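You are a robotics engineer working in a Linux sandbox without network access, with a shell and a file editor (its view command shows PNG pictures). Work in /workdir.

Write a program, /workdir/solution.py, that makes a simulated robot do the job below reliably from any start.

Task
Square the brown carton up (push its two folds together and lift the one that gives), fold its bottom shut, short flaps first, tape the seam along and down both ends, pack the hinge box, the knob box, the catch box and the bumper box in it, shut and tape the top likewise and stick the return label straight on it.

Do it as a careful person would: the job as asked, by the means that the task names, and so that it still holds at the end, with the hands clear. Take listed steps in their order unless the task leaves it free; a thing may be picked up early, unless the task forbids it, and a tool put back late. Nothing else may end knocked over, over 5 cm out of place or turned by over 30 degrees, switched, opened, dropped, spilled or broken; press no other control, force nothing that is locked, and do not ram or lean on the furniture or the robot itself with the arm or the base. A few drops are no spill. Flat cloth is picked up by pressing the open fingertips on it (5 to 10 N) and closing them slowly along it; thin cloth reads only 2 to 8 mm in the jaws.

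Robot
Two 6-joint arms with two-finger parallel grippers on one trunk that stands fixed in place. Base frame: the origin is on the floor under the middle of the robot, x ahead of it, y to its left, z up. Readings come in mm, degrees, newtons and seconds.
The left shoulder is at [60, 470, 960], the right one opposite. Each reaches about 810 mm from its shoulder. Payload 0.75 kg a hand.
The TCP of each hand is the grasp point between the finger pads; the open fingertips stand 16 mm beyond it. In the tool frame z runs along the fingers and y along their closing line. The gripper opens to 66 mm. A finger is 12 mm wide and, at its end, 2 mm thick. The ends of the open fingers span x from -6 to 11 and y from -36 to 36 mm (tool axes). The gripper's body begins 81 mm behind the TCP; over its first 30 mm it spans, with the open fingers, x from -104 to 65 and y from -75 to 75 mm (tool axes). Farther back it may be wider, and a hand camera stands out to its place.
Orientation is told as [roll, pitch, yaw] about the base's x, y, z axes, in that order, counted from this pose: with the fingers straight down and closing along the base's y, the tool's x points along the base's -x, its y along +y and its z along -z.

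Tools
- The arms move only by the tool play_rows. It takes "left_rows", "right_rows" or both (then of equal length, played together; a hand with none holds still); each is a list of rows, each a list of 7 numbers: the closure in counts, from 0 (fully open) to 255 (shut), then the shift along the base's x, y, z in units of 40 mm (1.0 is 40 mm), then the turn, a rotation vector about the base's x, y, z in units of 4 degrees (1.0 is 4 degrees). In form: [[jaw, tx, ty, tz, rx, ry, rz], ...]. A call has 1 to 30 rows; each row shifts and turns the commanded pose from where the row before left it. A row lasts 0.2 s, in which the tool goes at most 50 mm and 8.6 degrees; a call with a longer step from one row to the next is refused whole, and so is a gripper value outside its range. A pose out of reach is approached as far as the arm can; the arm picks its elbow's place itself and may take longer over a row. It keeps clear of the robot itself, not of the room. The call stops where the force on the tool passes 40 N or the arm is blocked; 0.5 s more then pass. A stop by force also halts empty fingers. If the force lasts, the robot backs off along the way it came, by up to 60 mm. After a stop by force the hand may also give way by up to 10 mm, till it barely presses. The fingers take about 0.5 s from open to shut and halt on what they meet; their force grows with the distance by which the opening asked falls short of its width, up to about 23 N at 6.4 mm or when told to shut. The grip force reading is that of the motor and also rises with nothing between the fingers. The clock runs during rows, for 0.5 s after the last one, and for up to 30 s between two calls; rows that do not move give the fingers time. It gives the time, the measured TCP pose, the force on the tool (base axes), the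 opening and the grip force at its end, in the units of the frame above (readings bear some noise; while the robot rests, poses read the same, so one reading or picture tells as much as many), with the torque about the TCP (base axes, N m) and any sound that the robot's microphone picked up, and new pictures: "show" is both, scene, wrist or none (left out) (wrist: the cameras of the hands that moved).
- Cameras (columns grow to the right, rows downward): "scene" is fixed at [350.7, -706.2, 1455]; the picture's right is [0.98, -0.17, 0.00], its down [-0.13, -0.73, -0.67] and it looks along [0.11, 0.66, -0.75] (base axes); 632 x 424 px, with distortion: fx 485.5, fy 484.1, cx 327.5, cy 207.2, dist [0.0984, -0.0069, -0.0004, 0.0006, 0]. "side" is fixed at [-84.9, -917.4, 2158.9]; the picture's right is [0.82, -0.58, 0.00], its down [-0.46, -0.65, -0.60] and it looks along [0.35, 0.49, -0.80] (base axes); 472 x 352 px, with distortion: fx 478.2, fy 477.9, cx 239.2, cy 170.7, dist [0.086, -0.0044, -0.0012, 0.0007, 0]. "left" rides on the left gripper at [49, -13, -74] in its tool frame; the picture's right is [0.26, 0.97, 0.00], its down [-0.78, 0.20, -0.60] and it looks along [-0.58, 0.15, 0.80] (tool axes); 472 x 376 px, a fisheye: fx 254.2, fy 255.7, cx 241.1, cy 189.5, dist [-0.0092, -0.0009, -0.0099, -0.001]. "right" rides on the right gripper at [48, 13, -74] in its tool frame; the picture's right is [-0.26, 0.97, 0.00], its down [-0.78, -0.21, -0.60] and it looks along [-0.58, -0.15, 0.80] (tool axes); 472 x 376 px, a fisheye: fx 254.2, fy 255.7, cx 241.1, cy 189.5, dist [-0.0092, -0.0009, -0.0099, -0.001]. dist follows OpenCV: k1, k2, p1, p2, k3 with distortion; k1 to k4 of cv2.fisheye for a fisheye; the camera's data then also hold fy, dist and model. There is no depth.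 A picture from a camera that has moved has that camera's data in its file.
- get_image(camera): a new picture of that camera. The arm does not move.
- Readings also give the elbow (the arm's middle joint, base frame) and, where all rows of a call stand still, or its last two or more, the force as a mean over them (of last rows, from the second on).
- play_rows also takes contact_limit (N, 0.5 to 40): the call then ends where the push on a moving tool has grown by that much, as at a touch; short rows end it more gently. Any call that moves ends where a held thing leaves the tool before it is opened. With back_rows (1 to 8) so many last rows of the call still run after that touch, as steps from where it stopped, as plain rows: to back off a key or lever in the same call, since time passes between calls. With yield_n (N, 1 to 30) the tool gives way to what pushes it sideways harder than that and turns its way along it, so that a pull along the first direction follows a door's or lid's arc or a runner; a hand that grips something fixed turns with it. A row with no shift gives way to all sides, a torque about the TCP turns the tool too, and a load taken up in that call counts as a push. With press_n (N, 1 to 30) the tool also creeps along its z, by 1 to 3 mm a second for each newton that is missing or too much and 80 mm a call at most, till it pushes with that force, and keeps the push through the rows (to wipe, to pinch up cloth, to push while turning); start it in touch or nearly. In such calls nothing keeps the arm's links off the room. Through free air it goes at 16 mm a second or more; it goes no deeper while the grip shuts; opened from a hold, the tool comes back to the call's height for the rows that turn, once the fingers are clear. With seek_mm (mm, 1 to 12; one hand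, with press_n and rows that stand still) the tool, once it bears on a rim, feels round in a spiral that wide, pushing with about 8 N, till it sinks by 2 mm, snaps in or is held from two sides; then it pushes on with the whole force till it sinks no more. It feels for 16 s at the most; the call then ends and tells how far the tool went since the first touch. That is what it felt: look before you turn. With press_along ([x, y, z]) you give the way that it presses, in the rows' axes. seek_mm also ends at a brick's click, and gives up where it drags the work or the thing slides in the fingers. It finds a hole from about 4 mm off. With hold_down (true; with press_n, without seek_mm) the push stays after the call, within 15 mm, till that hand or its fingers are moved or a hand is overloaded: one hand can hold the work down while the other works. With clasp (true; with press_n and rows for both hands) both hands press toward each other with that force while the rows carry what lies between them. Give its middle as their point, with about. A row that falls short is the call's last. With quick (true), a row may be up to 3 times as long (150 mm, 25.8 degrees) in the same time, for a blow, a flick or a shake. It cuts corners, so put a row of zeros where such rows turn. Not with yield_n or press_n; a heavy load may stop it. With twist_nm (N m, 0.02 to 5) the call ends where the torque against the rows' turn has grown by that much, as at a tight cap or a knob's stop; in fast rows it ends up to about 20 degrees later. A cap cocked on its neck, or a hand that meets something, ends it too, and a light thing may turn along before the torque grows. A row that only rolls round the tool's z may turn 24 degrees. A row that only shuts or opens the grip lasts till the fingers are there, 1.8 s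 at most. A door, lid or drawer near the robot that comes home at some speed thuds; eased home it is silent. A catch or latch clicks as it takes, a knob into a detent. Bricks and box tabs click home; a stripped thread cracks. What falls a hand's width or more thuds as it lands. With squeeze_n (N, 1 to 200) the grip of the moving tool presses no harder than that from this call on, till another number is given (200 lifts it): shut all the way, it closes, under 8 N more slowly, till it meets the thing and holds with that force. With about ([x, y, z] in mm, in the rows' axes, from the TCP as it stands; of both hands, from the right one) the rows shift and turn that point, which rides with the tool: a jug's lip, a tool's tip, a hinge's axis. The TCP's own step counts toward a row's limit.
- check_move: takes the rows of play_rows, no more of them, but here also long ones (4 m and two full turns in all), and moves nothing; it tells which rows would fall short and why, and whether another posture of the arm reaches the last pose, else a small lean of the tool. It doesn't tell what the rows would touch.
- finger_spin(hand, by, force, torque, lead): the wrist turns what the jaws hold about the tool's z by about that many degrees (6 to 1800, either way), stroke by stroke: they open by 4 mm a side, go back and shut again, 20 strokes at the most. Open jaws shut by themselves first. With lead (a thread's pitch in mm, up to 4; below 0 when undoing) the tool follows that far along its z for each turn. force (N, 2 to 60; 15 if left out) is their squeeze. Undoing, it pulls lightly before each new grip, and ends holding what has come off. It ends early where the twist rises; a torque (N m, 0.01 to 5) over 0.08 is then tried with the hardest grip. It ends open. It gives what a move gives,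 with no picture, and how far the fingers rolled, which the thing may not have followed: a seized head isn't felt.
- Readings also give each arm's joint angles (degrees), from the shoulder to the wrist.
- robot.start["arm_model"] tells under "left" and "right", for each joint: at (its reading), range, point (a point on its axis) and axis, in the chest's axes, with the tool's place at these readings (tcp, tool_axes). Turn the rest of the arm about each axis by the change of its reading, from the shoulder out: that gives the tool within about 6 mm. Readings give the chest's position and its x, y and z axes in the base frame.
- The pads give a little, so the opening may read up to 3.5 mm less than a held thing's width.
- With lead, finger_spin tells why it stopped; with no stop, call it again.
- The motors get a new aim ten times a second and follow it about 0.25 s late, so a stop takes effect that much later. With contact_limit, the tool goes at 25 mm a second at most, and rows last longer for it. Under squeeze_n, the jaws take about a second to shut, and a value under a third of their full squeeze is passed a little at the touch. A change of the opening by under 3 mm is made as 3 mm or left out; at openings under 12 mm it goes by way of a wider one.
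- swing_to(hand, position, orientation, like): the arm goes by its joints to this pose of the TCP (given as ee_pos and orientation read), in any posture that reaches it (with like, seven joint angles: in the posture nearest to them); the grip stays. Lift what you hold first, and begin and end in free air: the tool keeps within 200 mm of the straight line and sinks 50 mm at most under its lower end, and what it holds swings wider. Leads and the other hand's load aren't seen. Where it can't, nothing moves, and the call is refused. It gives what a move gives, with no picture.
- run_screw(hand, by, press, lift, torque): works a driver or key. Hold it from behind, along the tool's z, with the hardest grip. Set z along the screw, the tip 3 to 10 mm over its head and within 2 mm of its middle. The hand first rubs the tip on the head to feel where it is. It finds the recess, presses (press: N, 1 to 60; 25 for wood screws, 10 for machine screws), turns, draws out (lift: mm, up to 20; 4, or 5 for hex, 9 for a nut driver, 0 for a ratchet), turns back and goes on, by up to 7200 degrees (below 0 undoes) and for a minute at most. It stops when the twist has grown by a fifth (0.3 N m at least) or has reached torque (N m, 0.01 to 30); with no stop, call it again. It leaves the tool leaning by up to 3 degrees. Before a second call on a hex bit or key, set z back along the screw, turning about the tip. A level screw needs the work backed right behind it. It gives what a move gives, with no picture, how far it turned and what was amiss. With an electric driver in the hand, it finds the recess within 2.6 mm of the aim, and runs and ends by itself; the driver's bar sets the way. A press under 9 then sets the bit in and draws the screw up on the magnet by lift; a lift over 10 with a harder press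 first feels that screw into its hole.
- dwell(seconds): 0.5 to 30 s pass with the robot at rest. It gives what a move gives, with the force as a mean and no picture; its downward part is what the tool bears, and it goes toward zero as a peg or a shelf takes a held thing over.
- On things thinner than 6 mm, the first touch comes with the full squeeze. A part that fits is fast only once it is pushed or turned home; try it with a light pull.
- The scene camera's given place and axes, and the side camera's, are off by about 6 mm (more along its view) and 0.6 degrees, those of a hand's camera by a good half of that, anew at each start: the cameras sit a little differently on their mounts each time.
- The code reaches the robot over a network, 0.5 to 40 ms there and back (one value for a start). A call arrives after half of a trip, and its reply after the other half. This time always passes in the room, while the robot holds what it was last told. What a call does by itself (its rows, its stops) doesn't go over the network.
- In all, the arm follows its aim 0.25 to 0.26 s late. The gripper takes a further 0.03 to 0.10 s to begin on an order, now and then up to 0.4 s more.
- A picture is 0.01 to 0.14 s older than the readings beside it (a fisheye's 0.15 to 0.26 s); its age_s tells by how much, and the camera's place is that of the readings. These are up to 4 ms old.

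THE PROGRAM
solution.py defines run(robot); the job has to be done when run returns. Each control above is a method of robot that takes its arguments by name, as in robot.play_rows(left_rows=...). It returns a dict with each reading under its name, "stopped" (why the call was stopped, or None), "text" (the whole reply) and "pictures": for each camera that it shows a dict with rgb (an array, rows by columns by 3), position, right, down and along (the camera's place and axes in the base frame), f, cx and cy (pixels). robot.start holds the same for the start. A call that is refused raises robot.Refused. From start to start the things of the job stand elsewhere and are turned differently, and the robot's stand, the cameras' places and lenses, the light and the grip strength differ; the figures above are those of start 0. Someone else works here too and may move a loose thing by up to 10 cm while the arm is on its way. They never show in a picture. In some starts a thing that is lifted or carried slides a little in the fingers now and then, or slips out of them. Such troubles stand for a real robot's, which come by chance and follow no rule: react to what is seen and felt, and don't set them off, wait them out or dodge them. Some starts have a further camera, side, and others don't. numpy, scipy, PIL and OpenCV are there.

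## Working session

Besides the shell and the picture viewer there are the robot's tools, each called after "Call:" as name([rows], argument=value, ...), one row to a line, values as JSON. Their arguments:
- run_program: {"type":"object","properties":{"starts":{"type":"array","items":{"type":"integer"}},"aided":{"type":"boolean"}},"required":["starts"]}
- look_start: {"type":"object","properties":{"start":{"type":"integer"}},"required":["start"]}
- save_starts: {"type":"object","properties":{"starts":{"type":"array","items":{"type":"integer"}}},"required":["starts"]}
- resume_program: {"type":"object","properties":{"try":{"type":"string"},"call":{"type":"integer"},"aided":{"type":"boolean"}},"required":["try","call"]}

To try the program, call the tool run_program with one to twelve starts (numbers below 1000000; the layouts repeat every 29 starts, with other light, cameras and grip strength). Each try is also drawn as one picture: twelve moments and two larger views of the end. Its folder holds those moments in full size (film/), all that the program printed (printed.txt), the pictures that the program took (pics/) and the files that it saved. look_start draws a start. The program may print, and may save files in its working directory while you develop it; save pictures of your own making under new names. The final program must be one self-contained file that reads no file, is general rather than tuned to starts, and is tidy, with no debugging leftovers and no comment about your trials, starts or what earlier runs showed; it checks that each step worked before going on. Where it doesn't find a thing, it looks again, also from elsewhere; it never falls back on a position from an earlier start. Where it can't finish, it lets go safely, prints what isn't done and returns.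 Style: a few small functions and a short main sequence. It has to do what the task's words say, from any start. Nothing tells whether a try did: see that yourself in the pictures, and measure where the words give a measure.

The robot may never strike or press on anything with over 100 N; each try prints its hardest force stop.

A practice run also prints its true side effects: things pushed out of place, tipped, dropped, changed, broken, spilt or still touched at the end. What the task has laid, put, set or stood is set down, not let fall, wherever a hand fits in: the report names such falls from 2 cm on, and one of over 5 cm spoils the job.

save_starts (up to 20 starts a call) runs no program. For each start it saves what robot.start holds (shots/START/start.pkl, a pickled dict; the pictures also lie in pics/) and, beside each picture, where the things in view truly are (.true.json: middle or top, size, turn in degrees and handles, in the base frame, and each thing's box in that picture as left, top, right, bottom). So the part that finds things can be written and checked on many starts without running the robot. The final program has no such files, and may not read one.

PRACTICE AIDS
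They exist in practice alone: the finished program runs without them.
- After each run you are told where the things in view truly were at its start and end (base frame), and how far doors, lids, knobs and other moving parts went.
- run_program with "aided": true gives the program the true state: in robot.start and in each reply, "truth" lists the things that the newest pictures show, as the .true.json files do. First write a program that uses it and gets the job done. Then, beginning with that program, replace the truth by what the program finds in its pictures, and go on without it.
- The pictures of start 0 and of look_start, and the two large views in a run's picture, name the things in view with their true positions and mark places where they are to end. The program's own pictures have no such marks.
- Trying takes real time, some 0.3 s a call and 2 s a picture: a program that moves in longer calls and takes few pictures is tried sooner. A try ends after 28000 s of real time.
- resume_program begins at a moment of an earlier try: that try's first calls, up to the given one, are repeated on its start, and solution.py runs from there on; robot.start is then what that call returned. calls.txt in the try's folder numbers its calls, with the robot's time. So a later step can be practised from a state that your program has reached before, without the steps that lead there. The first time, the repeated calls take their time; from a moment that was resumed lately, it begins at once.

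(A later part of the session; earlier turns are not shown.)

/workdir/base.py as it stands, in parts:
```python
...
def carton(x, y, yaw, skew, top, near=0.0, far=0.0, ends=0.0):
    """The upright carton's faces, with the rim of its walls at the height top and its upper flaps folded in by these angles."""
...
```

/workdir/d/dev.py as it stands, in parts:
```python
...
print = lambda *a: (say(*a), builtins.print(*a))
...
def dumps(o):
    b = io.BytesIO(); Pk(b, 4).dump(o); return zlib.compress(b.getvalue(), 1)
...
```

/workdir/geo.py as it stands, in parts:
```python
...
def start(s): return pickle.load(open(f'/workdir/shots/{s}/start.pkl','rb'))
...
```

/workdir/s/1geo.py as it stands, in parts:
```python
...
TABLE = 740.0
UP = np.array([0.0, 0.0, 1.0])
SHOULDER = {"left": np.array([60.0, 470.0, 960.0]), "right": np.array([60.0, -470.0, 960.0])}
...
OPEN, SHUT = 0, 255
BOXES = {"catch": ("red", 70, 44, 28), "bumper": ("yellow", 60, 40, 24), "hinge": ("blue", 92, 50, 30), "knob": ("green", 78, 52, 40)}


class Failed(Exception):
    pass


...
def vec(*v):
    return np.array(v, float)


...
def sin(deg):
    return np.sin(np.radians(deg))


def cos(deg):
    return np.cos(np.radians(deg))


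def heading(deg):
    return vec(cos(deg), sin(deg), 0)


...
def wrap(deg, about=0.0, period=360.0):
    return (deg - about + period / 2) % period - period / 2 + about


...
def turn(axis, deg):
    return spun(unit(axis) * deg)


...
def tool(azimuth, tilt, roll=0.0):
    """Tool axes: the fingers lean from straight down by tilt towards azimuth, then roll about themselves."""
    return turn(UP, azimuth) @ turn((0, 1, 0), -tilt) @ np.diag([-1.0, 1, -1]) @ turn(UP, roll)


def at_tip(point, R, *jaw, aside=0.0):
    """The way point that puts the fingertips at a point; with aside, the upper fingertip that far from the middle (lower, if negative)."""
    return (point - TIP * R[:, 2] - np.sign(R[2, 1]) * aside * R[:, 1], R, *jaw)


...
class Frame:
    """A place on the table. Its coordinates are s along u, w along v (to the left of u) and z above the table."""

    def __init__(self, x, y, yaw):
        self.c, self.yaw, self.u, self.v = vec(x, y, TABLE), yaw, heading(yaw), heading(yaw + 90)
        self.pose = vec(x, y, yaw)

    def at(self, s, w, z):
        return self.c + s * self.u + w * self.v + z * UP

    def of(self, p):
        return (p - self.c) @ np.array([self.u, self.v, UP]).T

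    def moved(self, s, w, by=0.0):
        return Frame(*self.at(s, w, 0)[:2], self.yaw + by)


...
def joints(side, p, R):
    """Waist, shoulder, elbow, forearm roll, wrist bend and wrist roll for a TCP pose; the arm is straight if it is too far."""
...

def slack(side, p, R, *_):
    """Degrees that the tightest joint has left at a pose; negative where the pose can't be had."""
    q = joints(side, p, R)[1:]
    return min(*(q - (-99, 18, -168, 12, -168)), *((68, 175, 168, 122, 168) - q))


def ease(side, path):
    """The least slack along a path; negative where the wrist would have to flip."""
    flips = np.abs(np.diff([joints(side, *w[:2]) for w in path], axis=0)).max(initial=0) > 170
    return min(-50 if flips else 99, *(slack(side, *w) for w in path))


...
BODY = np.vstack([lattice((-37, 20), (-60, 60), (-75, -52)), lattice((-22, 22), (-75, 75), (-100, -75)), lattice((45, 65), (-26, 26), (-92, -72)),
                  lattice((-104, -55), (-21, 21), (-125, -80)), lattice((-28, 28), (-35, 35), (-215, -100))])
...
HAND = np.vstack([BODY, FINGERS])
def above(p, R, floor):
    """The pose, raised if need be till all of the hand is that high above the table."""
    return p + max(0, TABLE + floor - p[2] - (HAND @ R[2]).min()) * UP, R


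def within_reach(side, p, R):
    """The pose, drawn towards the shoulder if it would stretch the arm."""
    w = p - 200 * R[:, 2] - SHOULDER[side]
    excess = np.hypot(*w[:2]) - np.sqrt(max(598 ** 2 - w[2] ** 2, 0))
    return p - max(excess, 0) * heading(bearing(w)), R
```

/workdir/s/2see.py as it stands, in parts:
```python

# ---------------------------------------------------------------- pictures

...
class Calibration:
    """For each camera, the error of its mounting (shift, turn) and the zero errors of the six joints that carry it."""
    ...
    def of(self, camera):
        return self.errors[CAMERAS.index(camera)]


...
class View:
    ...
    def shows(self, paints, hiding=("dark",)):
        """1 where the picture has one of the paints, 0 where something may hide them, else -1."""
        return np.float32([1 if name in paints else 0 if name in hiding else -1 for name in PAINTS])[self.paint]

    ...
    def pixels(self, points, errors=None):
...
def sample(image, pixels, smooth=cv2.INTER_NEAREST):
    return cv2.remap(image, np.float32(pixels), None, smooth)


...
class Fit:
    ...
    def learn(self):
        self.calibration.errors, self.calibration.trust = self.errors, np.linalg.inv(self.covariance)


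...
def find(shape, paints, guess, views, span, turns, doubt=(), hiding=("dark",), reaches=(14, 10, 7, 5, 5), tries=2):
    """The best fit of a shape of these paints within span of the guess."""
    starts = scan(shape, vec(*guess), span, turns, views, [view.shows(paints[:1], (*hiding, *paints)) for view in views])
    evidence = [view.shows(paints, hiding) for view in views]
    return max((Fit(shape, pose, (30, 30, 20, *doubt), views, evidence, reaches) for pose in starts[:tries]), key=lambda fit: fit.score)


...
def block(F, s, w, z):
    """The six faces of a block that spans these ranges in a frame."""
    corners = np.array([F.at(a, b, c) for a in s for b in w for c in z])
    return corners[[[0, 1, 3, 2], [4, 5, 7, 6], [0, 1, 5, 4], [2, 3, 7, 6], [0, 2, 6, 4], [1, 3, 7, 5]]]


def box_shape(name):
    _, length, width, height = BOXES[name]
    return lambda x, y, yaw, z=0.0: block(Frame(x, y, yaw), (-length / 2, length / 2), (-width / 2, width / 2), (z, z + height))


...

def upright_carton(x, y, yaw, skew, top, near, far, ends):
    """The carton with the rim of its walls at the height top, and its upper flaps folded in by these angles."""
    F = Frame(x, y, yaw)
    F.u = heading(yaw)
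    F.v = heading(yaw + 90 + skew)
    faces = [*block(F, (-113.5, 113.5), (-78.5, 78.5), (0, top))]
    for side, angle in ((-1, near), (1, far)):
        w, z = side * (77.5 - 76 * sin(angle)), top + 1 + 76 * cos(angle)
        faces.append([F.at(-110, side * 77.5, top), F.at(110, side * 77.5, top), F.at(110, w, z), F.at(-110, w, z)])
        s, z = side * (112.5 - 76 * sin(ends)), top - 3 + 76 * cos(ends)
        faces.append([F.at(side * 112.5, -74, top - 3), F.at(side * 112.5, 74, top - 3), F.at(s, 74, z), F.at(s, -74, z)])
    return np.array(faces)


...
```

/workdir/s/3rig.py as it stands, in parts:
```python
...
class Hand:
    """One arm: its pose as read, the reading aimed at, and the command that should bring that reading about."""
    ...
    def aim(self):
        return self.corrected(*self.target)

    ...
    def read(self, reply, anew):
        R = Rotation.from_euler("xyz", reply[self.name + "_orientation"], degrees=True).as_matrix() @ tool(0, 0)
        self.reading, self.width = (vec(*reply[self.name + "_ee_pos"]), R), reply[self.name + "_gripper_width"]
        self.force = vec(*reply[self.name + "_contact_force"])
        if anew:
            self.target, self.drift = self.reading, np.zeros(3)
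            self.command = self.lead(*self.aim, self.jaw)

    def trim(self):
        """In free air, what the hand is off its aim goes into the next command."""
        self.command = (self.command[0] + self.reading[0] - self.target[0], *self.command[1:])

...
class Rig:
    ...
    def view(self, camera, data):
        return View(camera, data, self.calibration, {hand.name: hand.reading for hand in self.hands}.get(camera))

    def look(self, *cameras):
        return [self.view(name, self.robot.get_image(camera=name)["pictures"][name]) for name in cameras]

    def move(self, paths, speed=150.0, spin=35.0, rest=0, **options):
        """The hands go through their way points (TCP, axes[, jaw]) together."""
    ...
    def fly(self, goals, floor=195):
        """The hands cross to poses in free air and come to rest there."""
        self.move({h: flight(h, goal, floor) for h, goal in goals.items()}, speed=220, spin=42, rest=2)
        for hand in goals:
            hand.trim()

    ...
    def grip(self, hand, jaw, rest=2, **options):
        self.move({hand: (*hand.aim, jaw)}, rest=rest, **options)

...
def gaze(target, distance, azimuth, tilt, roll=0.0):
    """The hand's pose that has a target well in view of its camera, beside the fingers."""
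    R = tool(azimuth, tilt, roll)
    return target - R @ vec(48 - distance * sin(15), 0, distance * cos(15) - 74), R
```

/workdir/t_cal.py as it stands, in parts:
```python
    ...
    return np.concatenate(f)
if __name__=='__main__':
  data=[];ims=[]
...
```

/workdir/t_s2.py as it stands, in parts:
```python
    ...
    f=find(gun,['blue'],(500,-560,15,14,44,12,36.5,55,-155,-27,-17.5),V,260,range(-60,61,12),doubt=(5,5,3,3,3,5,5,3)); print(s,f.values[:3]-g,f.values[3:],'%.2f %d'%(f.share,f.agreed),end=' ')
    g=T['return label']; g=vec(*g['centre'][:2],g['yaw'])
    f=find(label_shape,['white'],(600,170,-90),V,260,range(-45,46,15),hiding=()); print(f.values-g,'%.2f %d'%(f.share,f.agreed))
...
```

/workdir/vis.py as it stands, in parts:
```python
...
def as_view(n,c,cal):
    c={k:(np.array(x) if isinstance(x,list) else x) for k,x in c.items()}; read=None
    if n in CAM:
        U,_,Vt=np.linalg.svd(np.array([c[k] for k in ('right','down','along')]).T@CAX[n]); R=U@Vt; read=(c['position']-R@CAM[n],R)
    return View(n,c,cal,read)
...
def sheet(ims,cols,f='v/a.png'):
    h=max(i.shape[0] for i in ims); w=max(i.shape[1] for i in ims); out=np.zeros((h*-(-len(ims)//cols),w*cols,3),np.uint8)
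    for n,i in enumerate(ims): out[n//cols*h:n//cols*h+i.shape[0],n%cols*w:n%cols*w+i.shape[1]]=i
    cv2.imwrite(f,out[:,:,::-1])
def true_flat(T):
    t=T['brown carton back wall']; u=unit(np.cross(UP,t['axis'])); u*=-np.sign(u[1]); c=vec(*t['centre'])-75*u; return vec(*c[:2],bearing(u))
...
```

View /workdir/v/a.png

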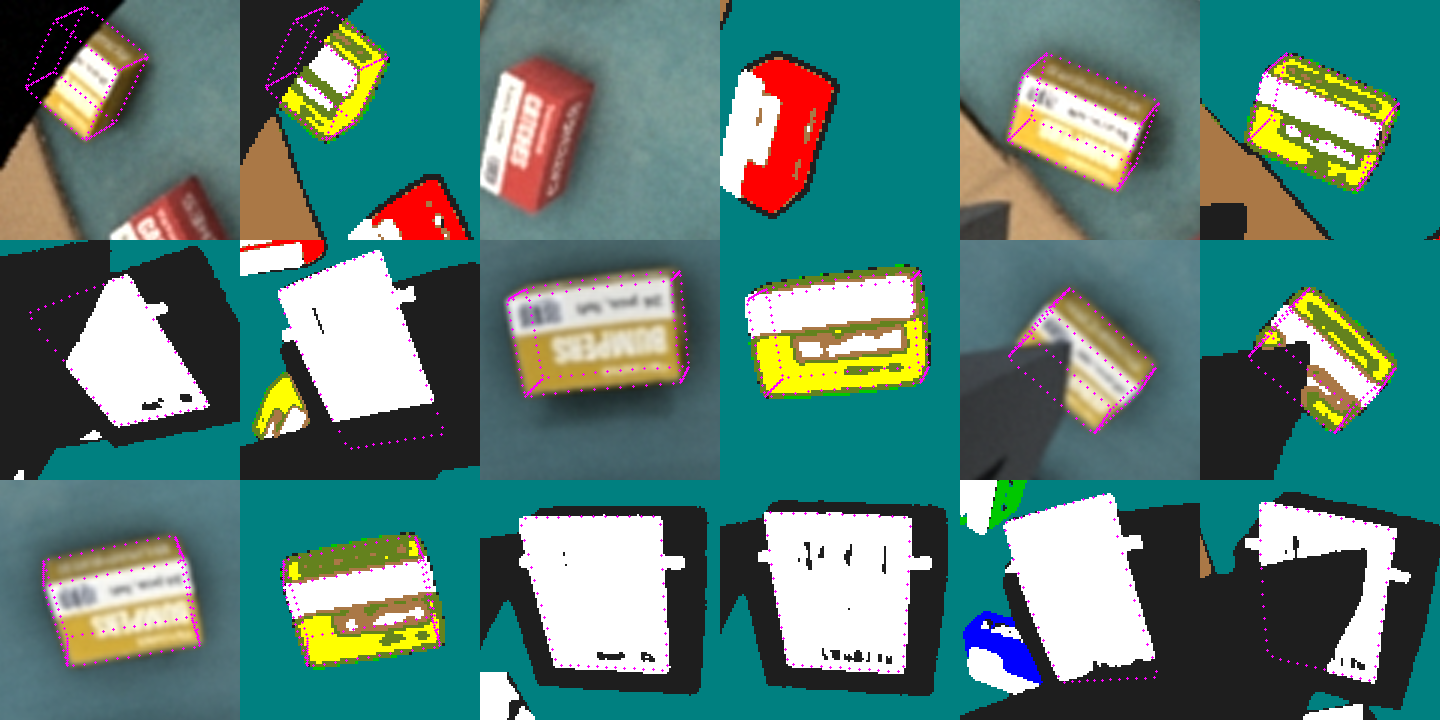

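```bash
cd /workdir; grep -n "square(" exp/*.py | cut -c1-200; grep -l "square(rig" runs/*/solution.py | tr '\n' ' '; for r in 023; do cat runs/${r}_start6/log.txt | cut -c1-220 | head -40; done; ls runs/023_start6/pics | tr '\n' ' '
```

```text
exp/e6.py:3:    if not square(rig,20): return
runs/006_start15/solution.py runs/006_start22/solution.py runs/023_start20/solution.py runs/023_start6/solution.py runs/024_start6/solution.py runs/025_start6/solution.py runs/026_start6/solution.py runs/027_start6/solution.py runs/028_start6/solution.py runs/029_start6/solution.py runs/030_start6/solution.py runs/031_start6/solution.py runs/032_start6/solution.py runs/033_start6/solution.py runs/034_start6/solution.py runs/035_start6/solution.py runs/036_start6/solution.py runs/037_start6/solution.py runs/038_start6/solution.py runs/039_start6/solution.py runs/040_start6/solution.py runs/041_start6/solution.py runs/042_start6/solution.py runs/043_start6/solution.py runs/044_start6/solution.py runs/045_start6/solution.py runs/046_start6/solution.py runs/047_start6/solution.py runs/048_start6/solution.py runs/049_start6/solution.py runs/050_start6/solution.py runs/051_start6/solution.py runs/052_start6/solution.py runs/053_start6/solution.py runs/054_start6/solution.py runs/055_start6/solution.py runs/056_start6/solution.py runs/057_start6/solution.py runs/058_start6/solution.py runs/059_start6/solution.py runs/060_start6/solution.py runs/061_start6/solution.py runs/062_start6/solution.py runs/063_start6/solution.py runs/064_start6/solution.py runs/065_start6/solution.py runs/066_start14/solution.py runs/066_start15/solution.py runs/066_start27/solution.py runs/067_start14/solution.py runs/067_start15/solution.py runs/067_start27/solution.py [-74.  65.  54.  56.  47. -21.]
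[125.4, -136.2, 3.9] [386.2, -59.1, -5.8]
in [124.1, -127.8, 14.0] 10.0
in [125.1, -121.6, 11.0] 7.0
in [125.2, -113.5, 10.5] 6.5
pressed [126.4, -112.5, 7.0] 3.0
[] #29 l: tip 386,-114,747 e 1,-1,6 F -3,8,7 w0 | lw=2 carton:504,-79,742 y-81 inside:460,-86,818 y-81
[25] #33 l: tip 387,-114,747 e 1,-2,6 F -4,7,6 w0 | r: tip 486,-304,819 e 3,-7,-4 F 3,-1,-5 w66 | lw=27 carton:504,-78,742 y-81 inside:460,-85,819 y-81
[135] #34 l: tip 389,-114,747 e 3,-1,6 F -2,6,5 w0 | r: tip 452,-72,867 e 3,-1,3 F -5,-5,5 w66 | Kbf=-4 lw=134 rbf=4 carton:506,-75,742 y-80 inside:462,-83,819 y-80
[held] #35 l: tip 389,-114,747 e 4,-2,6 F -2,4,5 w0 | r: tip 452,-71,866 e 4,-0,3 F -3,-3,4 w66 | Kbf=-4 fbf=-2 lw=135 rbf=4 carton:506,-75,742 y-80 t1 inside:463,-83,820 y-80
[off] #36 l: tip 389,-114,747 e 4,-2,6 F -1,2,5 w0 | r: tip 479,-251,934 e 3,-0,-2 F 6,1,-2 w66 | lw=91 carton:506,-75,742 y-80 inside:462,-83,819 y-80
[free] #37 l: tip 361,-117,850 e -0,-1,-0 F 0,-0,-4 w0 | r: tip 478,-251,934 e 2,-0,-2 F 5,2,-2 w66 | lw=91 carton:506,-75,742 y-80 inside:462,-83,819 y-80
[ -48.   37.  108. -178.   28. -129.] [-32.  43.  75. -66.  77.  62.]
[ 16.  35. 114. 107.  49. 161.] [ 15.  33.  94.  59.  85. -77.]
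  #38 left hand out of reach, approached as far as the arm can row 19 (row 19: joint 4 at its end (1 is at the shoulder); short by 11.0 mm and 2.0 degrees)
[beside] #38 l: tip 434,67,920 e 0,0,0 F 4,-4,-2 w0 | r: tip 503,-247,928 e 0,0,0 F -3,-1,2 w0 | lw=91 carton:533,-54,742 y-97 inside:489,-49,819 y-97
  #39 right hand out of reach, approached as far as the arm can row 5 (row 5: joint 6 at its end (1 is at the shoulder); short by 7.0 mm and 1.0 degrees)
[clasped] #39 l: tip 437,51,896 e 0,0,0 F -3,4,3 w0 | r: tip 501,-231,898 e 0,0,0 F 1,-1,2 w0 | lw=86 carton:534,-54,742 y-98 inside:490,-49,818 y-98
  #40 left hand out of reach, approached as far as the arm can row 1 (row 1: joint 4 at its end (1 is at the shoulder); short by 12.0 mm and 3.0 degrees)
[half] #40 l: tip 438,51,894 e 0,0,0 F -3,4,3 w0 | r: tip 493,-219,885 e 0,0,0 F -3,-0,1 w0 | lw=84 carton:534,-54,742 y-98 inside:490,-49,818 y-98
  #41 left hand out of reach, approached as far as the arm can row 1 (row 1: joint 4 at its end (1 is at the shoulder); short by 7.0 mm and 3.0 degrees)
[turned] #41 l: tip 437,49,893 e 0,0,0 F -1,2,-2 w0 | r: tip 490,-218,883 e 0,0,0 F -1,-0,-3 w0 | lw=83 carton:534,-54,742 y-98 inside:490,-49,818 y-98
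  #42 left hand out of reach, approached as far as the arm can row 1 (row 1: joint 4 at its end (1 is at the shoulder); short by 8.0 mm and 5.0 degrees)
[down] #42 l: tip 438,48,891 e 0,0,0 F -0,1,-2 w0 | r: tip 486,-212,890 e 0,0,0 F -0,0,-3 w0 | lw=82 carton:534,-54,742 y-98 inside:490,-49,818 y-98
  #43 left hand out of reach, approached as far as the arm can row 1 (row 1: joint 4 at its end (1 is at the shoulder); short by 8.0 mm and 5.0 degrees)
  #44 left hand out of reach, approached as far as the arm can row 1 (row 1: joint 4 at its end (1 is at the shoulder); short by 25.0 mm and 5.0 degrees)
[let go] #44 l: tip 435,47,895 e 0,0,0 F -0,-0,-4 w0 | r: tip 473,-214,921 e 0,0,0 F 6,2,-2 w0 | lw=82 carton:534,-54,742 y-98 inside:490,-49,818 y-98
[] #45 l: tip 435,47,895 e 0,0,0 F -0,-0,-4 w0 | r: tip 473,-214,921 e 0,0,0 F 6,2,-2 w0 | lw=82 carton:534,-54,742 y-98 inside:490,-49,818 y-98
     {'lbf': 0.8, 'Kbf': 1.5, 'rw': 82.0, 'rbf': 1.4, 'lw': 82.0, 'Kw': 98.0, 'rtf': -0.0, 'fbf': 0.0, 'Ktf': 0.0}
000_left.json 000_left.png 000_right.json 000_right.png 000_scene.json 000_scene.png 000_side.json 000_side.png 054_scene.json 054_scene.png 
```

```bash
cd /workdir; python3 - <<'E'
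s=open('s/1geo.py').read()
s=s.replace('''BOXES = {"catch": ("red", 70, 44, 28), "bumper": ("yellow", 60, 40, 24), "hinge": ("blue", 92, 50, 30), "knob": ("green", 78, 52, 40)}''',
'''BOXES = {"catch": (70, 44, 28), "bumper": (60, 40, 24), "hinge": (92, 50, 30), "knob": (78, 52, 40)}
BOX_PAINTS = {"catch": ("red", "white"), "bumper": ("yellow", "grass", "white"), "hinge": ("blue", "white"), "knob": ("green", "white")}''')
s=s.replace('''    """A place on the table. Its coordinates are s along u, w along v (to the left of u) and z above the table."""

    def __init__(self, x, y, yaw):
        self.c, self.yaw, self.u, self.v = vec(x, y, TABLE), yaw, heading(yaw), heading(yaw + 90)
        self.pose = vec(x, y, yaw)
''','''    """A place on the table, and the size of what stands there. Its coordinates are s along u, w along v and z above the table."""

    def __init__(self, x, y, yaw, size=(0, 0, 0)):
        self.c, self.yaw, self.u, self.v = vec(x, y, TABLE), yaw, heading(yaw), heading(yaw + 90)
        self.pose, self.size = vec(x, y, yaw), vec(*size)
''')
s=s.replace('''    def moved(self, s, w, by=0.0):
        return Frame(*self.at(s, w, 0)[:2], self.yaw + by)
''','''    def moved(self, s, w, size=None):
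        return Frame(*self.at(s, w, 0)[:2], self.yaw, self.size if size is None else size)

    def outline(self, z=0.0):
        return rim(block(self, *np.outer(self.size[:2], (-0.5, 0.5)), (z, z))[5:], 6).reshape(-1, 3)


def clearance(points, things):
    """How far the points keep from the nearest of some things; negative inside one."""
    gaps = [(abs(F.of(points)) - F.size * (0.5, 0.5, 1)).max(1).min() for F in things]
    return min(gaps, default=99)
''')
s=s.replace('''    """Degrees that the tightest joint has left at a pose; negative where the pose can't be had."""
    q = joints(side, p, R)[1:]
    return min(*(q - (-99, 18, -168, 12, -168)), *((68, 175, 168, 122, 168) - q))''','''    """Degrees that the tightest joint has left at a pose, or millimetres to the robot's stand; negative where it can't be had."""
    q, stand = joints(side, p, R)[1:], (p + BODY @ R.T - (195, 1e4, 855)).max(1).min()
    return min(*(q - (-99, 18, -168, 12, -168)), *((68, 175, 168, 122, 168) - q), stand)''')
s+='''

def cloud(p, R, *_):
    return p + HAND @ R.T
'''
open('s/1geo.py','w').write(s)
s=open('s/2see.py').read()
s=s.replace('''def box_shape(name):
    _, length, width, height = BOXES[name]
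    return lambda x, y, yaw, z=0.0: block(Frame(x, y, yaw), (-length / 2, length / 2), (-width / 2, width / 2), (z, z + height))
''','''def box_shape(length, width, height):
    return lambda x, y, yaw, z=0.0: block(Frame(x, y, yaw), (-length / 2, length / 2), (-width / 2, width / 2), (z, z + height))
''')
s=s.replace('''def upright_carton(''','''def lying_carton(x, y, yaw, angle, bottom):
    """The carton on its front wall, with its short walls raised by an angle and its bottom end at w = bottom."""
    F = Frame(x, y, yaw)
    ring = [(-113 + 226 * i + 155 * k * cos(angle), 157 * k * sin(angle)) for i, k in ((0, 0), (1, 0), (1, 1), (0, 1))]
    walls = [[F.at(s, w, z) for (s, z), w in ((a, bottom), (b, bottom), (b, 126), (a, 126))] for a, b in zip(ring, ring[1:] + ring[:1])]
    return np.array(walls + [[F.at(s, bottom, z) for s, z in ring]] * int(bottom > -100))


def upright_carton(''')
s=s.replace('''    F.u = heading(yaw)
''','')
s+='''

# The tape gun's blue handle and hub, from the middle of its roller, in the axes that it has lying on the table.
GUN = np.concatenate([block(Frame(0, 0, 0), (-296.5, -166.5), (23, 43.6), (-15.5, 13.5)) - TABLE * UP,
                      [[(38 * cos(a + b) - 107, 38 * sin(a + b) + 59.5, 24) for b in (0, 30, 180, 210)] for a in range(0, 180, 30)]])


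def lying_gun(x, y, yaw):
    return Frame(x, y, yaw).at(141.5, -51, 30) + GUN @ turn(UP, yaw).T
'''
open('s/2see.py','w').write(s)
E
cat > s/4job.py <<'E'


# ---------------------------------------------------------------- finding the things

# Pairs of looks at the table, for the left and the right hand: target x and y, distance, azimuth, tilt and roll.
SURVEY = [((600, 170, 340, -25, 12, 0), (450, 0, 380, 65, 32, -20)), ((430, 200, 360, -5, 15, -30), (440, -170, 360, 40, 8, 35)),
          ((430, -20, 370, -85, 22, -35), (470, -330, 380, -20, 20, -35)), ((440, -160, 380, -45, 32, 20), (520, -520, 400, -5, 0, 0))]
HOME = {"left": (vec(340, 300, 1020), tool(-35, 15)), "right": (vec(340, -380, 1020), tool(35, 15))}


class Job(Rig):
    """The robot, and what is known of the things on the table."""

    def __init__(self, robot):
        super().__init__(robot)
        self.boxes, self.carton, self.gun, self.feeder, self.table = {}, None, None, None, None

    def things(self, *but):
        return [F for F in (*self.boxes.values(), self.carton, self.gun, self.feeder) if F not in but]

    def park(self, *hands):
        away = {h: (*HOME[h.name], OPEN) for h in hands if np.linalg.norm(h.aim[0] - HOME[h.name][0]) > 5}
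        if away:
            self.fly(away)

    def look_round(self, aside=0.0):
        views = []
        for pair in SURVEY:
            self.fly({h: (*above(*gaze(vec(x, y + aside, TABLE), *rest), 195), OPEN) for h, (x, y, *rest) in zip(self.hands, pair)})
            views += self.look("left", "right")
        return views + self.look(*self.fixed)


def sure(fit, share=0.7, least=15):
    return fit.share > share and fit.agreed > least


def find_flat(views, near=None):
    guess, span = ((450, -250, -85), 300) if near is None else (near.pose, 130)
    fit = find(flat_carton, ["card"], guess, views, span, range(-45, 46, 10), reaches=(40, 30, 22, 14, 8, 5, 5))
    if sure(fit, 0.75, 80):
        fit.learn()
        return Frame(*fit.values, (372, 254, 13))


def find_box(name, views, near=None):
    """A box as it lies: on its bottom or, after a fall, on a side or an end."""
    length, width, height = BOXES[name]
    guess, span = ((450, 60, 0), 340) if near is None else (near.pose, 130)
    best = None
    for size in ((length, width, height), (length, height, width), (width, height, length)):
        fit = find(box_shape(*size), BOX_PAINTS[name], guess, views, span, range(0, 180, 20))
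        if best is None or fit.score > best[0].score:
            best = fit, size
        if sure(fit, 0.85):
            break
    if sure(best[0]):
        if len(views) > 2:
            best[0].learn()
        return Frame(*best[0].values, best[1])


def find_gun(views, near=None):
    guess, span = ((500, -560, 15), 260) if near is None else (near.pose, 130)
    fit = find(lying_gun, ["blue"], guess, views, span, range(-72, 73, 12))
    if sure(fit):
        return Frame(*fit.values, (307, 125, 58))


def find_feeder(views, near=None):
    guess, span = ((600, 170, -90), 260) if near is None else (near.moved(0, -26).pose, 130)
    fit = find(label_shape, ["white"], guess, views, span, range(-45, 46, 15), hiding=())
    if sure(fit, 0.3, 20):
        return Frame(*fit.values).moved(0, 26, (120, 122, 75))


def find_table(views):
    """The outline of the table's top."""
    grid = np.dstack([*np.mgrid[150:800:5, -900:600:5], np.full((130, 300), TABLE)])
    seen = sum(sample(view.shows(["table"]), view.pixels(grid)) > 0 for view in views)
    return cv2.convexHull(np.float32(grid[cv2.morphologyEx(np.uint8(seen > 1), cv2.MORPH_OPEN, np.ones((7, 7))) > 0][:, :2]))


def survey(job):
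    """Looks the table over with both hands, which also calibrates them, till everything is found."""
    for aside in (0, 60, -60):
        views = job.look_round(aside) + [view for view in job.first if view.read and not aside]
        job.carton = find_flat(views)
        job.boxes = {name: find_box(name, views) for name in BOXES}
        job.carton, job.gun, job.feeder = find_flat(views, job.carton), find_gun(views), find_feeder(views)
        if None not in job.things():
            job.table = find_table(views)
            return
    raise Failed("not all things were found on the table")
E
cat > s/5boxes.py <<'E'


# ---------------------------------------------------------------- carrying boxes

def grasp(box, flip, tilt, lean=0.0, ahead=0.0, floor=0.0):
    """The hand astride a box, which it takes across its width near the top, with the fingers tilted along its length."""
    way = heading(box.yaw + flip)
    return at_tip(box.at(0, 0, floor + box.size[2] - 17) + (ahead + 14 * sin(tilt)) * way, turn(way, lean) @ tool(box.yaw + flip, tilt))


def raised(pose, by):
    return (pose[0] + by * UP, *pose[1:])


def drawn_back(pose, by):
    return (pose[0] - by * pose[1][:, 2], *pose[1:])


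def merit(hand, pose, things):
    """How easy a pose and the way down to it are for the arm, and how clear of the things."""
    return min(slack(hand.name, *pose), slack(hand.name, *raised(pose, 50)), 12) + min(clearance(cloud(*pose), things), 12)


def free_places(job, name):
    """Places for a box on the left part of the table, best first."""
    box = job.boxes[name]
    others = [F.moved(0, 0, F.size + (0, 36, 0)) for F in job.things(box)]

    def worth(F):
        rim = F.moved(0, 0, F.size + (0, 20, 0)).outline()
        edge = min(cv2.pointPolygonTest(job.table, tuple(p[:2]), True) for p in rim[::6])
        return min(clearance(rim, others), 12) + 2 * min(edge - 8, 0) + 0.3 * min(rim[:, 1].min() - 160, 0) + 0.02 * min(F.c[1], 330)
    places = [Frame(x, y, yaw, box.size) for x in range(300, 570, 15) for y in range(150, 360, 15) for yaw in (-90, -45, 0)]
    return sorted(((worth(F), F) for F in places), key=lambda place: -place[0])[:25]


def plan_carry(job, hand, name, places):
    """The merit of the best way to carry a box to one of the places, that place, and the grasps at both ends."""
    box, things = job.boxes[name], job.things(job.boxes[name])
    holds = [(flip, tilt, lean) for flip in (0, 180) for tilt in (0, 12, 24, 36, 46) for lean in (0, -8, 8, -16, 16)]
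    holds = sorted(((merit(hand, grasp(box, *h), things) - 0.1 * h[1] - 0.4 * abs(h[2]), h) for h in holds), key=lambda h: -h[0])[:5]
    plans = [(first + worth + merit(hand, grasp(F, flip, *h[1:]), things), F, grasp(box, *h), grasp(F, flip, *h[1:]))
             for first, h in holds for worth, F in places for flip in (0, 180)]
    return max(plans, key=lambda plan: plan[0])


def hover(job, hand, pose, floor):
    """Brings the hand to where its camera sees what it would grasp at this pose, and gives that picture."""
    job.fly({hand: (*within_reach(hand.name, *above(*drawn_back(pose, 135), 75)), OPEN)}, floor)
    return job.look(hand.name)


def search(job, finder):
    """Looks for a thing that isn't where it was."""
    for aside in (0, 60):
        found = finder(job.look_round(aside))
        if found:
            job.park(*job.hands)
            return found
    raise Failed("a thing is no longer to be found")


def holding(hand, width):
    return width - 7 < hand.width < width + 4


def pick_box(job, hand, name, pose_for, floor):
    """Looks at a box from above its grasp, and takes it. False if it lies elsewhere or wasn't caught."""
    before = job.boxes[name]
    box = find_box(name, hover(job, hand, pose_for(before), floor), before)
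    job.boxes[name] = box or search(job, lambda views: find_box(name, views))
    if not box or np.linalg.norm(box.c - before.c) > 25 or abs(wrap(box.yaw - before.yaw, 0, 180)) > 15 or any(box.size != before.size):
        return False
    pose = pose_for(Frame(*box.pose[:2], wrap(box.yaw, before.yaw, 180), box.size))
    job.move({hand: within_reach(hand.name, *raised(pose, 45))}, rest=1)
    hand.trim()
    job.move({hand: pose}, speed=70)
    job.grip(hand, SHUT)
    if not holding(hand, box.size[1]):
        job.grip(hand, OPEN)
    job.move({hand: within_reach(hand.name, *raised(pose, 65))}, speed=100)
    return holding(hand, box.size[1])


def carry(job, hand, name, places):
    """Takes a box to one of the places, which a function gives."""
    job.park(*set(job.hands) - {hand})
    for _ in range(5):
        before = job.boxes[name]
        _, place, taken, put = plan_carry(job, hand, name, places())
        follow = lambda F: (F.at(*before.of(taken[0])), turn(UP, F.yaw - before.yaw) @ taken[1])
        if pick_box(job, hand, name, follow, 90 + job.carton.size[2]):
            job.fly({hand: within_reach(hand.name, *raised(put, 55))}, 105)
            if holding(hand, before.size[1]):
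                job.move({hand: raised(put, -1)}, speed=70)
                job.grip(hand, OPEN)
                job.move({hand: within_reach(hand.name, *raised(put, 50))})
                job.boxes[name] = place
                return
    raise Failed(f"the {name} box could not be moved")


def make_room(job):
    """Moves the boxes that lie where the carton is handled to the left; the right hand brings in those beyond the left one's reach."""
    for _ in range(10):
        names = [name for name, box in job.boxes.items() if box.outline()[:, 1].min() < 125]
        if not names:
            break
        plans = {name: plan_carry(job, job.left, name, free_places(job, name))[0] for name in names}
        name = max(names, key=lambda name: plans[name] + 0.02 * job.boxes[name].c[1])
        carry(job, job.left, name, lambda: free_places(job, name))
E
cat > t_p1.py <<'E'
from vis import *
class J(Job):
    def __init__(s): s.calibration=Calibration(); s.left,s.right=s.hands=Hand('left',None),Hand('right',None)
def fake(s):
    j=J(); T=shot_truth(s); V=[as_view(n,c,j.calibration) for n,c in start(s)['pictures'].items()]
    j.carton=Frame(*true_flat(T),(372,254,13)); j.boxes={}
    for n in BOXES:
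        t=T.get(n+' box')
        if t: j.boxes[n]=Frame(*t['centre'][:2],t['yaw'],BOXES[n])
    t=T.get('return label'); j.feeder=Frame(*t['centre'][:2],t['yaw']).moved(0,26,(120,122,75)) if t else Frame(700,300,0)
    f=find(lying_gun,['blue'],(500,-560,15),[v for v in V if not v.read],260,range(-72,73,12)); j.gun=Frame(*f.values,(307,125,58))
    j.table=find_table(V+V); return j
def plot(j,s,extra=()):
    k=4; a=np.zeros((150,330,3),np.uint8); px=lambda p:(int((520-p[1])/k),int((780-p[0])/k))
    cv2.fillPoly(a,[np.int32([px(p) for p in j.table[:,0]])],(0,70,70))
    for F,c in [(F,(255,255,255)) for F in j.things()]+list(extra): cv2.polylines(a,[np.int32([px(p) for p in block(F,*np.outer(F.size[:2],(-.5,.5)),(0,0))[5]])],True,c,1)
    cv2.putText(a,str(s),(3,14),0,.5,(255,255,0),2); return a
if __name__=='__main__':
  ims=[]; JS={}
  for s in range(29):
    j=fake(s); old=[(F,(255,0,0)) for F in j.boxes.values()]; out=[]; t=time.time()
    for _ in range(6):
        names=[n for n,b in j.boxes.items() if b.outline()[:,1].min()<125]
        if not names: break
        P={n:plan_carry(j,j.left,n,free_places(j,n)) for n in names}; n=max(names,key=lambda n:P[n][0]+.02*j.boxes[n].c[1]); p=P[n]
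        th=j.things(j.boxes[n]); out.append('%s %d,%d/%d,%d'%(n[0],slack('left',*p[2]),clearance(cloud(*p[2]),th),slack('left',*p[3]),clearance(cloud(*p[3]),th))); j.boxes[n]=p[1]
    print(s,len(j.boxes),'%.0fs'%(time.time()-t),*out,sep=' | '); ims.append(plot(j,s,old)); JS[s]=j.__dict__
  sheet(ims,5); open('v/jobs.bin','wb').write(dumps(JS))
E
python3 t_p1.py
```

```text
0 | 4 | 1s | h 12,13/20,59 | c -9,10/29,17
1 | 4 | 1s | h 18,24/17,12 | c 13,10/27,23
2 | 4 | 3s | h 25,42/19,140 | k 13,30/25,29 | b 13,21/16,24 | c 6,31/16,14
3 | 4 | 2s | k 13,38/19,50 | h 12,41/28,24 | c -9,11/28,17
4 | 4 | 3s | k 21,11/30,47 | h 16,51/24,59 | c 11,22/13,52 | b -9,37/30,17
5 | 4 | 3s | k 20,43/23,124 | h 14,69/32,46 | c 10,12/22,31 | b -9,23/27,44
6 | 4 | 1s | c 16,20/19,54 | b 8,18/26,15
7 | 4 | 2s | b 32,34/16,45 | k 16,25/33,27 | c 11,29/13,12
8 | 4 | 1s | b 12,23/16,45 | c 1,17/20,14
9 | 4 | 3s | c 14,10/22,132 | k 12,27/21,22 | b 13,67/18,64 | h -8,10/21,33
10 | 4 | 2s | c 10,27/18,15 | h 20,57/19,13 | b 5,19/15,10
11 | 4 | 2s | h 27,21/32,41 | b 14,30/21,23 | c 11,21/12,21
12 | 4 | 1s | h 15,17/31,81 | c 14,29/25,43
13 | 4 | 3s | k 34,47/21,106 | c 16,55/13,32 | h 12,11/20,21 | b -10,11/19,21
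14 | 4 | 0s | h 23,5/22,23
15 | 4 | 0s | c 10,32/25,16
16 | 4 | 3s | c 26,32/22,126 | k 13,21/12,48 | b 11,74/24,15 | h -9,21/22,13
17 | 4 | 2s | h 29,51/16,48 | c 12,29/24,17 | b 6,14/13,27
18 | 4 | 2s | h 13,29/16,83 | c 22,29/24,17 | b 18,24/20,33
19 | 4 | 2s | b 14,23/16,60 | k 18,49/21,22 | h 7,32/34,28
20 | 4 | 1s | h 20,37/21,59 | c 11,14/29,14
21 | 4 | 1s | h 23,49/16,21 | c 13,22/24,13
22 | 4 | 0s | c 12,12/12,19
23 | 4 | 1s | h 19,12/16,41 | c 18,17/35,27
24 | 4 | 1s | h 31,41/16,41 | c 26,10/20,14
25 | 4 | 2s | k 28,35/26,42 | b 15,41/15,14 | c 0,12/17,33
26 | 4 | 2s | k 31,37/25,34 | c 15,9/33,13 | b 12,25/19,13
27 | 4 | 1s | h 29,47/20,65 | c 12,12/34,26
28 | 4 | 3s | k 30,43/28,94 | b 16,12/20,29 | h 10,34/23,34 | c 5,17/25,13
```

View /workdir/v/a.png

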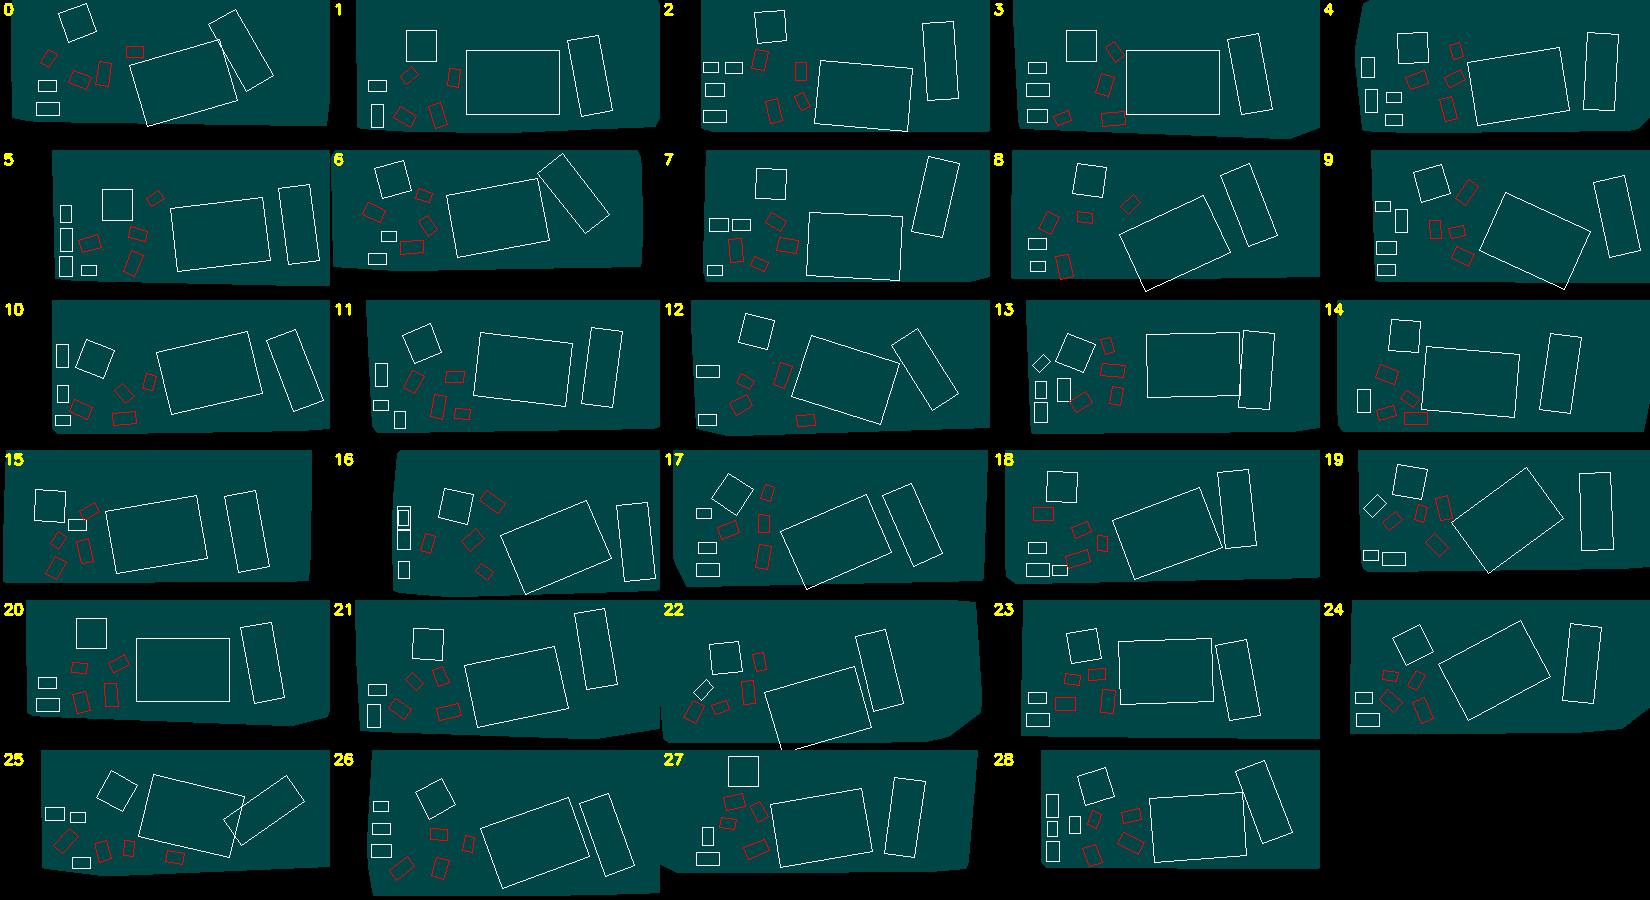

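```bash
cd /workdir; python3 - <<'E'
s=open('s/1geo.py').read()
a=s.index('def slack'); b=s.index('def ease')
s=s[:a]+'''def slack(side, p, R, *_):
    """The least that a pose leaves of the joints' ranges, the arm's reach and the way to its stand; negative where it can't be had."""
    q, reach = joints(side, p, R)[1:], 604 - np.linalg.norm(p - 200 * R[:, 2] - SHOULDER[side])
    stand = (p + BODY @ R.T - (195, 1e4, 855)).max(1).min()
    return min(*(q - (-99, -99, -168, 12, -168)), *((68, 175, 168, 122, 168) - q), reach, stand)


'''+s[b:]
s=s.replace('''    def outline(self, z=0.0):
        return rim(block(self, *np.outer(self.size[:2], (-0.5, 0.5)), (z, z))[5:], 6).reshape(-1, 3)
''','''    def footprint(self):
        return self.c + FOOTPRINT * self.size @ np.array([self.u, self.v, UP])
''')
s=s.replace('''

class Failed''','''FOOTPRINT = np.array([(s, w, 0) for s in np.linspace(-0.5, 0.5, 7) for w in np.linspace(-0.5, 0.5, 5)])


class Failed''').replace(')}\n\nFOOT',')}\nFOOT')
open('s/1geo.py','w').write(s)
s=open('s/5boxes.py').read()
a=s.index('def free_places'); b=s.index('def plan_carry')
s=s[:a]+'''def free_places(job, name, aside=True):
    """The best free places for a box, with their worth: well to the left, or else where both hands reach."""
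    box = job.boxes[name]
    others = [F.moved(0, 0, F.size + (0, 30, 0)) for F in job.things(box)]

    def worth(F):
        points = F.moved(0, 0, F.size + (0, 10, 0)).footprint()
        edge, least = min(cv2.pointPolygonTest(job.table, tuple(p[:2]), True) for p in points[[0, 4, -5, -1]]), points[:, 1].min()
        wish = 2 * min(least - 130, 0) + 0.03 * min(least, 230) - 0.01 * F.c[0] + 3 * abs(F.u[1]) if aside else -0.02 * abs(F.c[1])
        return 2 * min(clearance(points, others), 8) + 2 * min(edge - 8, 0) + wish
    ys, yaws = (range(160, 360, 10), (-90, -45, 0)) if aside else (range(-120, 120, 10), (0, -20))
    places = [Frame(x, y, yaw, box.size) for x in range(290, 590, 15) for y in ys for yaw in yaws]
    return sorted(((worth(F), F) for F in places), key=lambda place: -place[0])[:40]


'''+s[b:]
s=s.replace('''    way = heading(box.yaw + flip)
    return at_tip(box.at(0, 0, floor + box.size[2] - 17) + ''','''    way, height = heading(box.yaw + flip), max(box.size[2] - 17, 4 + 30 * sin(abs(lean)))
    return at_tip(box.at(0, 0, floor + height) + ''')
s=s.replace('''    return min(slack(hand.name, *pose), slack(hand.name, *raised(pose, 50)), 12) + min(clearance(cloud(*pose), things), 12)''',
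'''    points = cloud(*pose)
    return 2 * min(slack(hand.name, *pose), 10) + min(clearance(points, things), points[:len(BODY), 2].min() - TABLE, 12)''')
s=s.replace('''"""How easy a pose and the way down to it are for the arm, and how clear of the things."""''','''"""How easy a pose is for the arm, and how clear of the table and the things."""''')
s=s.replace("outline()","footprint()")
s=s.replace('''        carry(job, job.left, name, lambda: free_places(job, name))
''','''        if slack("left", *plan_carry(job, job.left, name, free_places(job, name))[2]) < 3:
            carry(job, job.right, name, lambda: free_places(job, name, aside=False))
        carry(job, job.left, name, lambda: free_places(job, name))
''')
open('s/5boxes.py','w').write(s)
s=open('t_p1.py').read()
s=s.replace("outline()","footprint()").replace("        th=j.things(j.boxes[n]);","""        if slack('left',*p[2])<3:
            q=plan_carry(j,j.right,n,free_places(j,n,False)); th=j.things(j.boxes[n]); out.append('(L%d) RIGHT %s %d,%d/%d,%d'%(slack('left',*p[2]),n[0],slack('right',*q[2]),clearance(cloud(*q[2]),th),slack('right',*q[3]),clearance(cloud(*q[3]),th))); j.boxes[n]=q[1]; old.append((q[1],(0,255,0))); p=plan_carry(j,j.left,n,free_places(j,n))
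        th=j.things(j.boxes[n]);""")
open('t_p1.py','w').write(s)
E
python3 t_p1.py | grep -E "RIGHT| -|,-|/-|[ ,/][0-5][,/ ]"
```

```text
0 | 4 | 2s | h 12,13/22,50 | (L-3) RIGHT c 5,0/11,15 | c 15,10/26,17
1 | 4 | 1s | h 18,24/16,41 | c 13,10/21,14
2 | 4 | 4s | h 25,42/19,146 | k 13,30/23,19 | b 14,21/18,24 | c 6,31/22,24
3 | 4 | 3s | k 13,38/19,38 | h 12,41/28,13 | (L-11) RIGHT c 3,8/11,8 | c 17,14/33,17
4 | 4 | 5s | k 21,11/22,134 | h 16,51/28,13 | c 11,22/30,14 | (L-15) RIGHT b 8,23/11,36 | b 16,45/20,30
5 | 4 | 5s | k 20,43/23,108 | h 14,69/30,13 | c 11,13/17,14 | (L-25) RIGHT b 4,19/21,84 | b 16,76/15,17
6 | 4 | 1s | c 16,20/22,43 | b 8,21/28,17
7 | 4 | 2s | b 32,34/18,15 | k 10,27/32,15 | c 9,36/33,14
8 | 4 | 2s | b 12,23/16,43 | (L1) RIGHT c -2,28/25,16 | c 19,22/25,15
9 | 4 | 5s | c 14,10/12,128 | k 12,27/21,22 | b 9,57/27,20 | (L-25) RIGHT h -10,14/17,54 | h 17,68/12,13
10 | 4 | 2s | c 10,27/32,24 | h 22,63/14,10 | b 8,20/9,1
11 | 4 | 3s | h 27,21/18,71 | b 14,30/26,14 | c 11,21/28,15
12 | 4 | 1s | h 15,17/13,43 | c 14,29/21,14
13 | 4 | 5s | k 34,47/20,106 | c 10,49/26,13 | h 12,11/19,13 | (L2) RIGHT b -11,14/12,45 | b 11,53/20,30
14 | 4 | 1s | b 31,13/13,28 | h 31,16/21,13
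15 | 4 | 0s | c 10,32/25,18
16 | 4 | 5s | c 26,32/20,130 | k 13,21/19,22 | b 11,75/13,17 | (L-118) RIGHT h 15,44/15,94 | h 20,89/14,13
17 | 4 | 2s | h 29,51/18,54 | c 12,29/21,17 | b 9,5/17,17
18 | 4 | 2s | h 13,29/18,85 | c 22,29/21,17 | b 18,24/26,14
19 | 4 | 2s | b 14,23/14,50 | k 18,49/31,15 | h 7,32/16,13
20 | 4 | 1s | h 20,37/23,41 | c 11,14/27,14
21 | 4 | 1s | c 13,22/11,39 | h 23,66/25,21
22 | 4 | 0s | c 12,12/12,18
23 | 4 | 1s | h 19,12/15,41 | c 19,17/37,14
24 | 4 | 1s | h 31,41/16,31 | c 26,10/19,14
25 | 4 | 3s | k 28,35/27,35 | b 15,41/16,17 | (L0) RIGHT c 21,10/15,66 | c 15,66/19,15
26 | 4 | 2s | k 31,37/27,29 | c 15,9/30,13 | b 10,23/23,12
27 | 4 | 1s | h 29,47/22,68 | c 12,12/14,17
28 | 4 | 4s | k 30,43/27,87 | b 16,12/28,13 | h 10,34/25,15 | c 6,30/11,37
```

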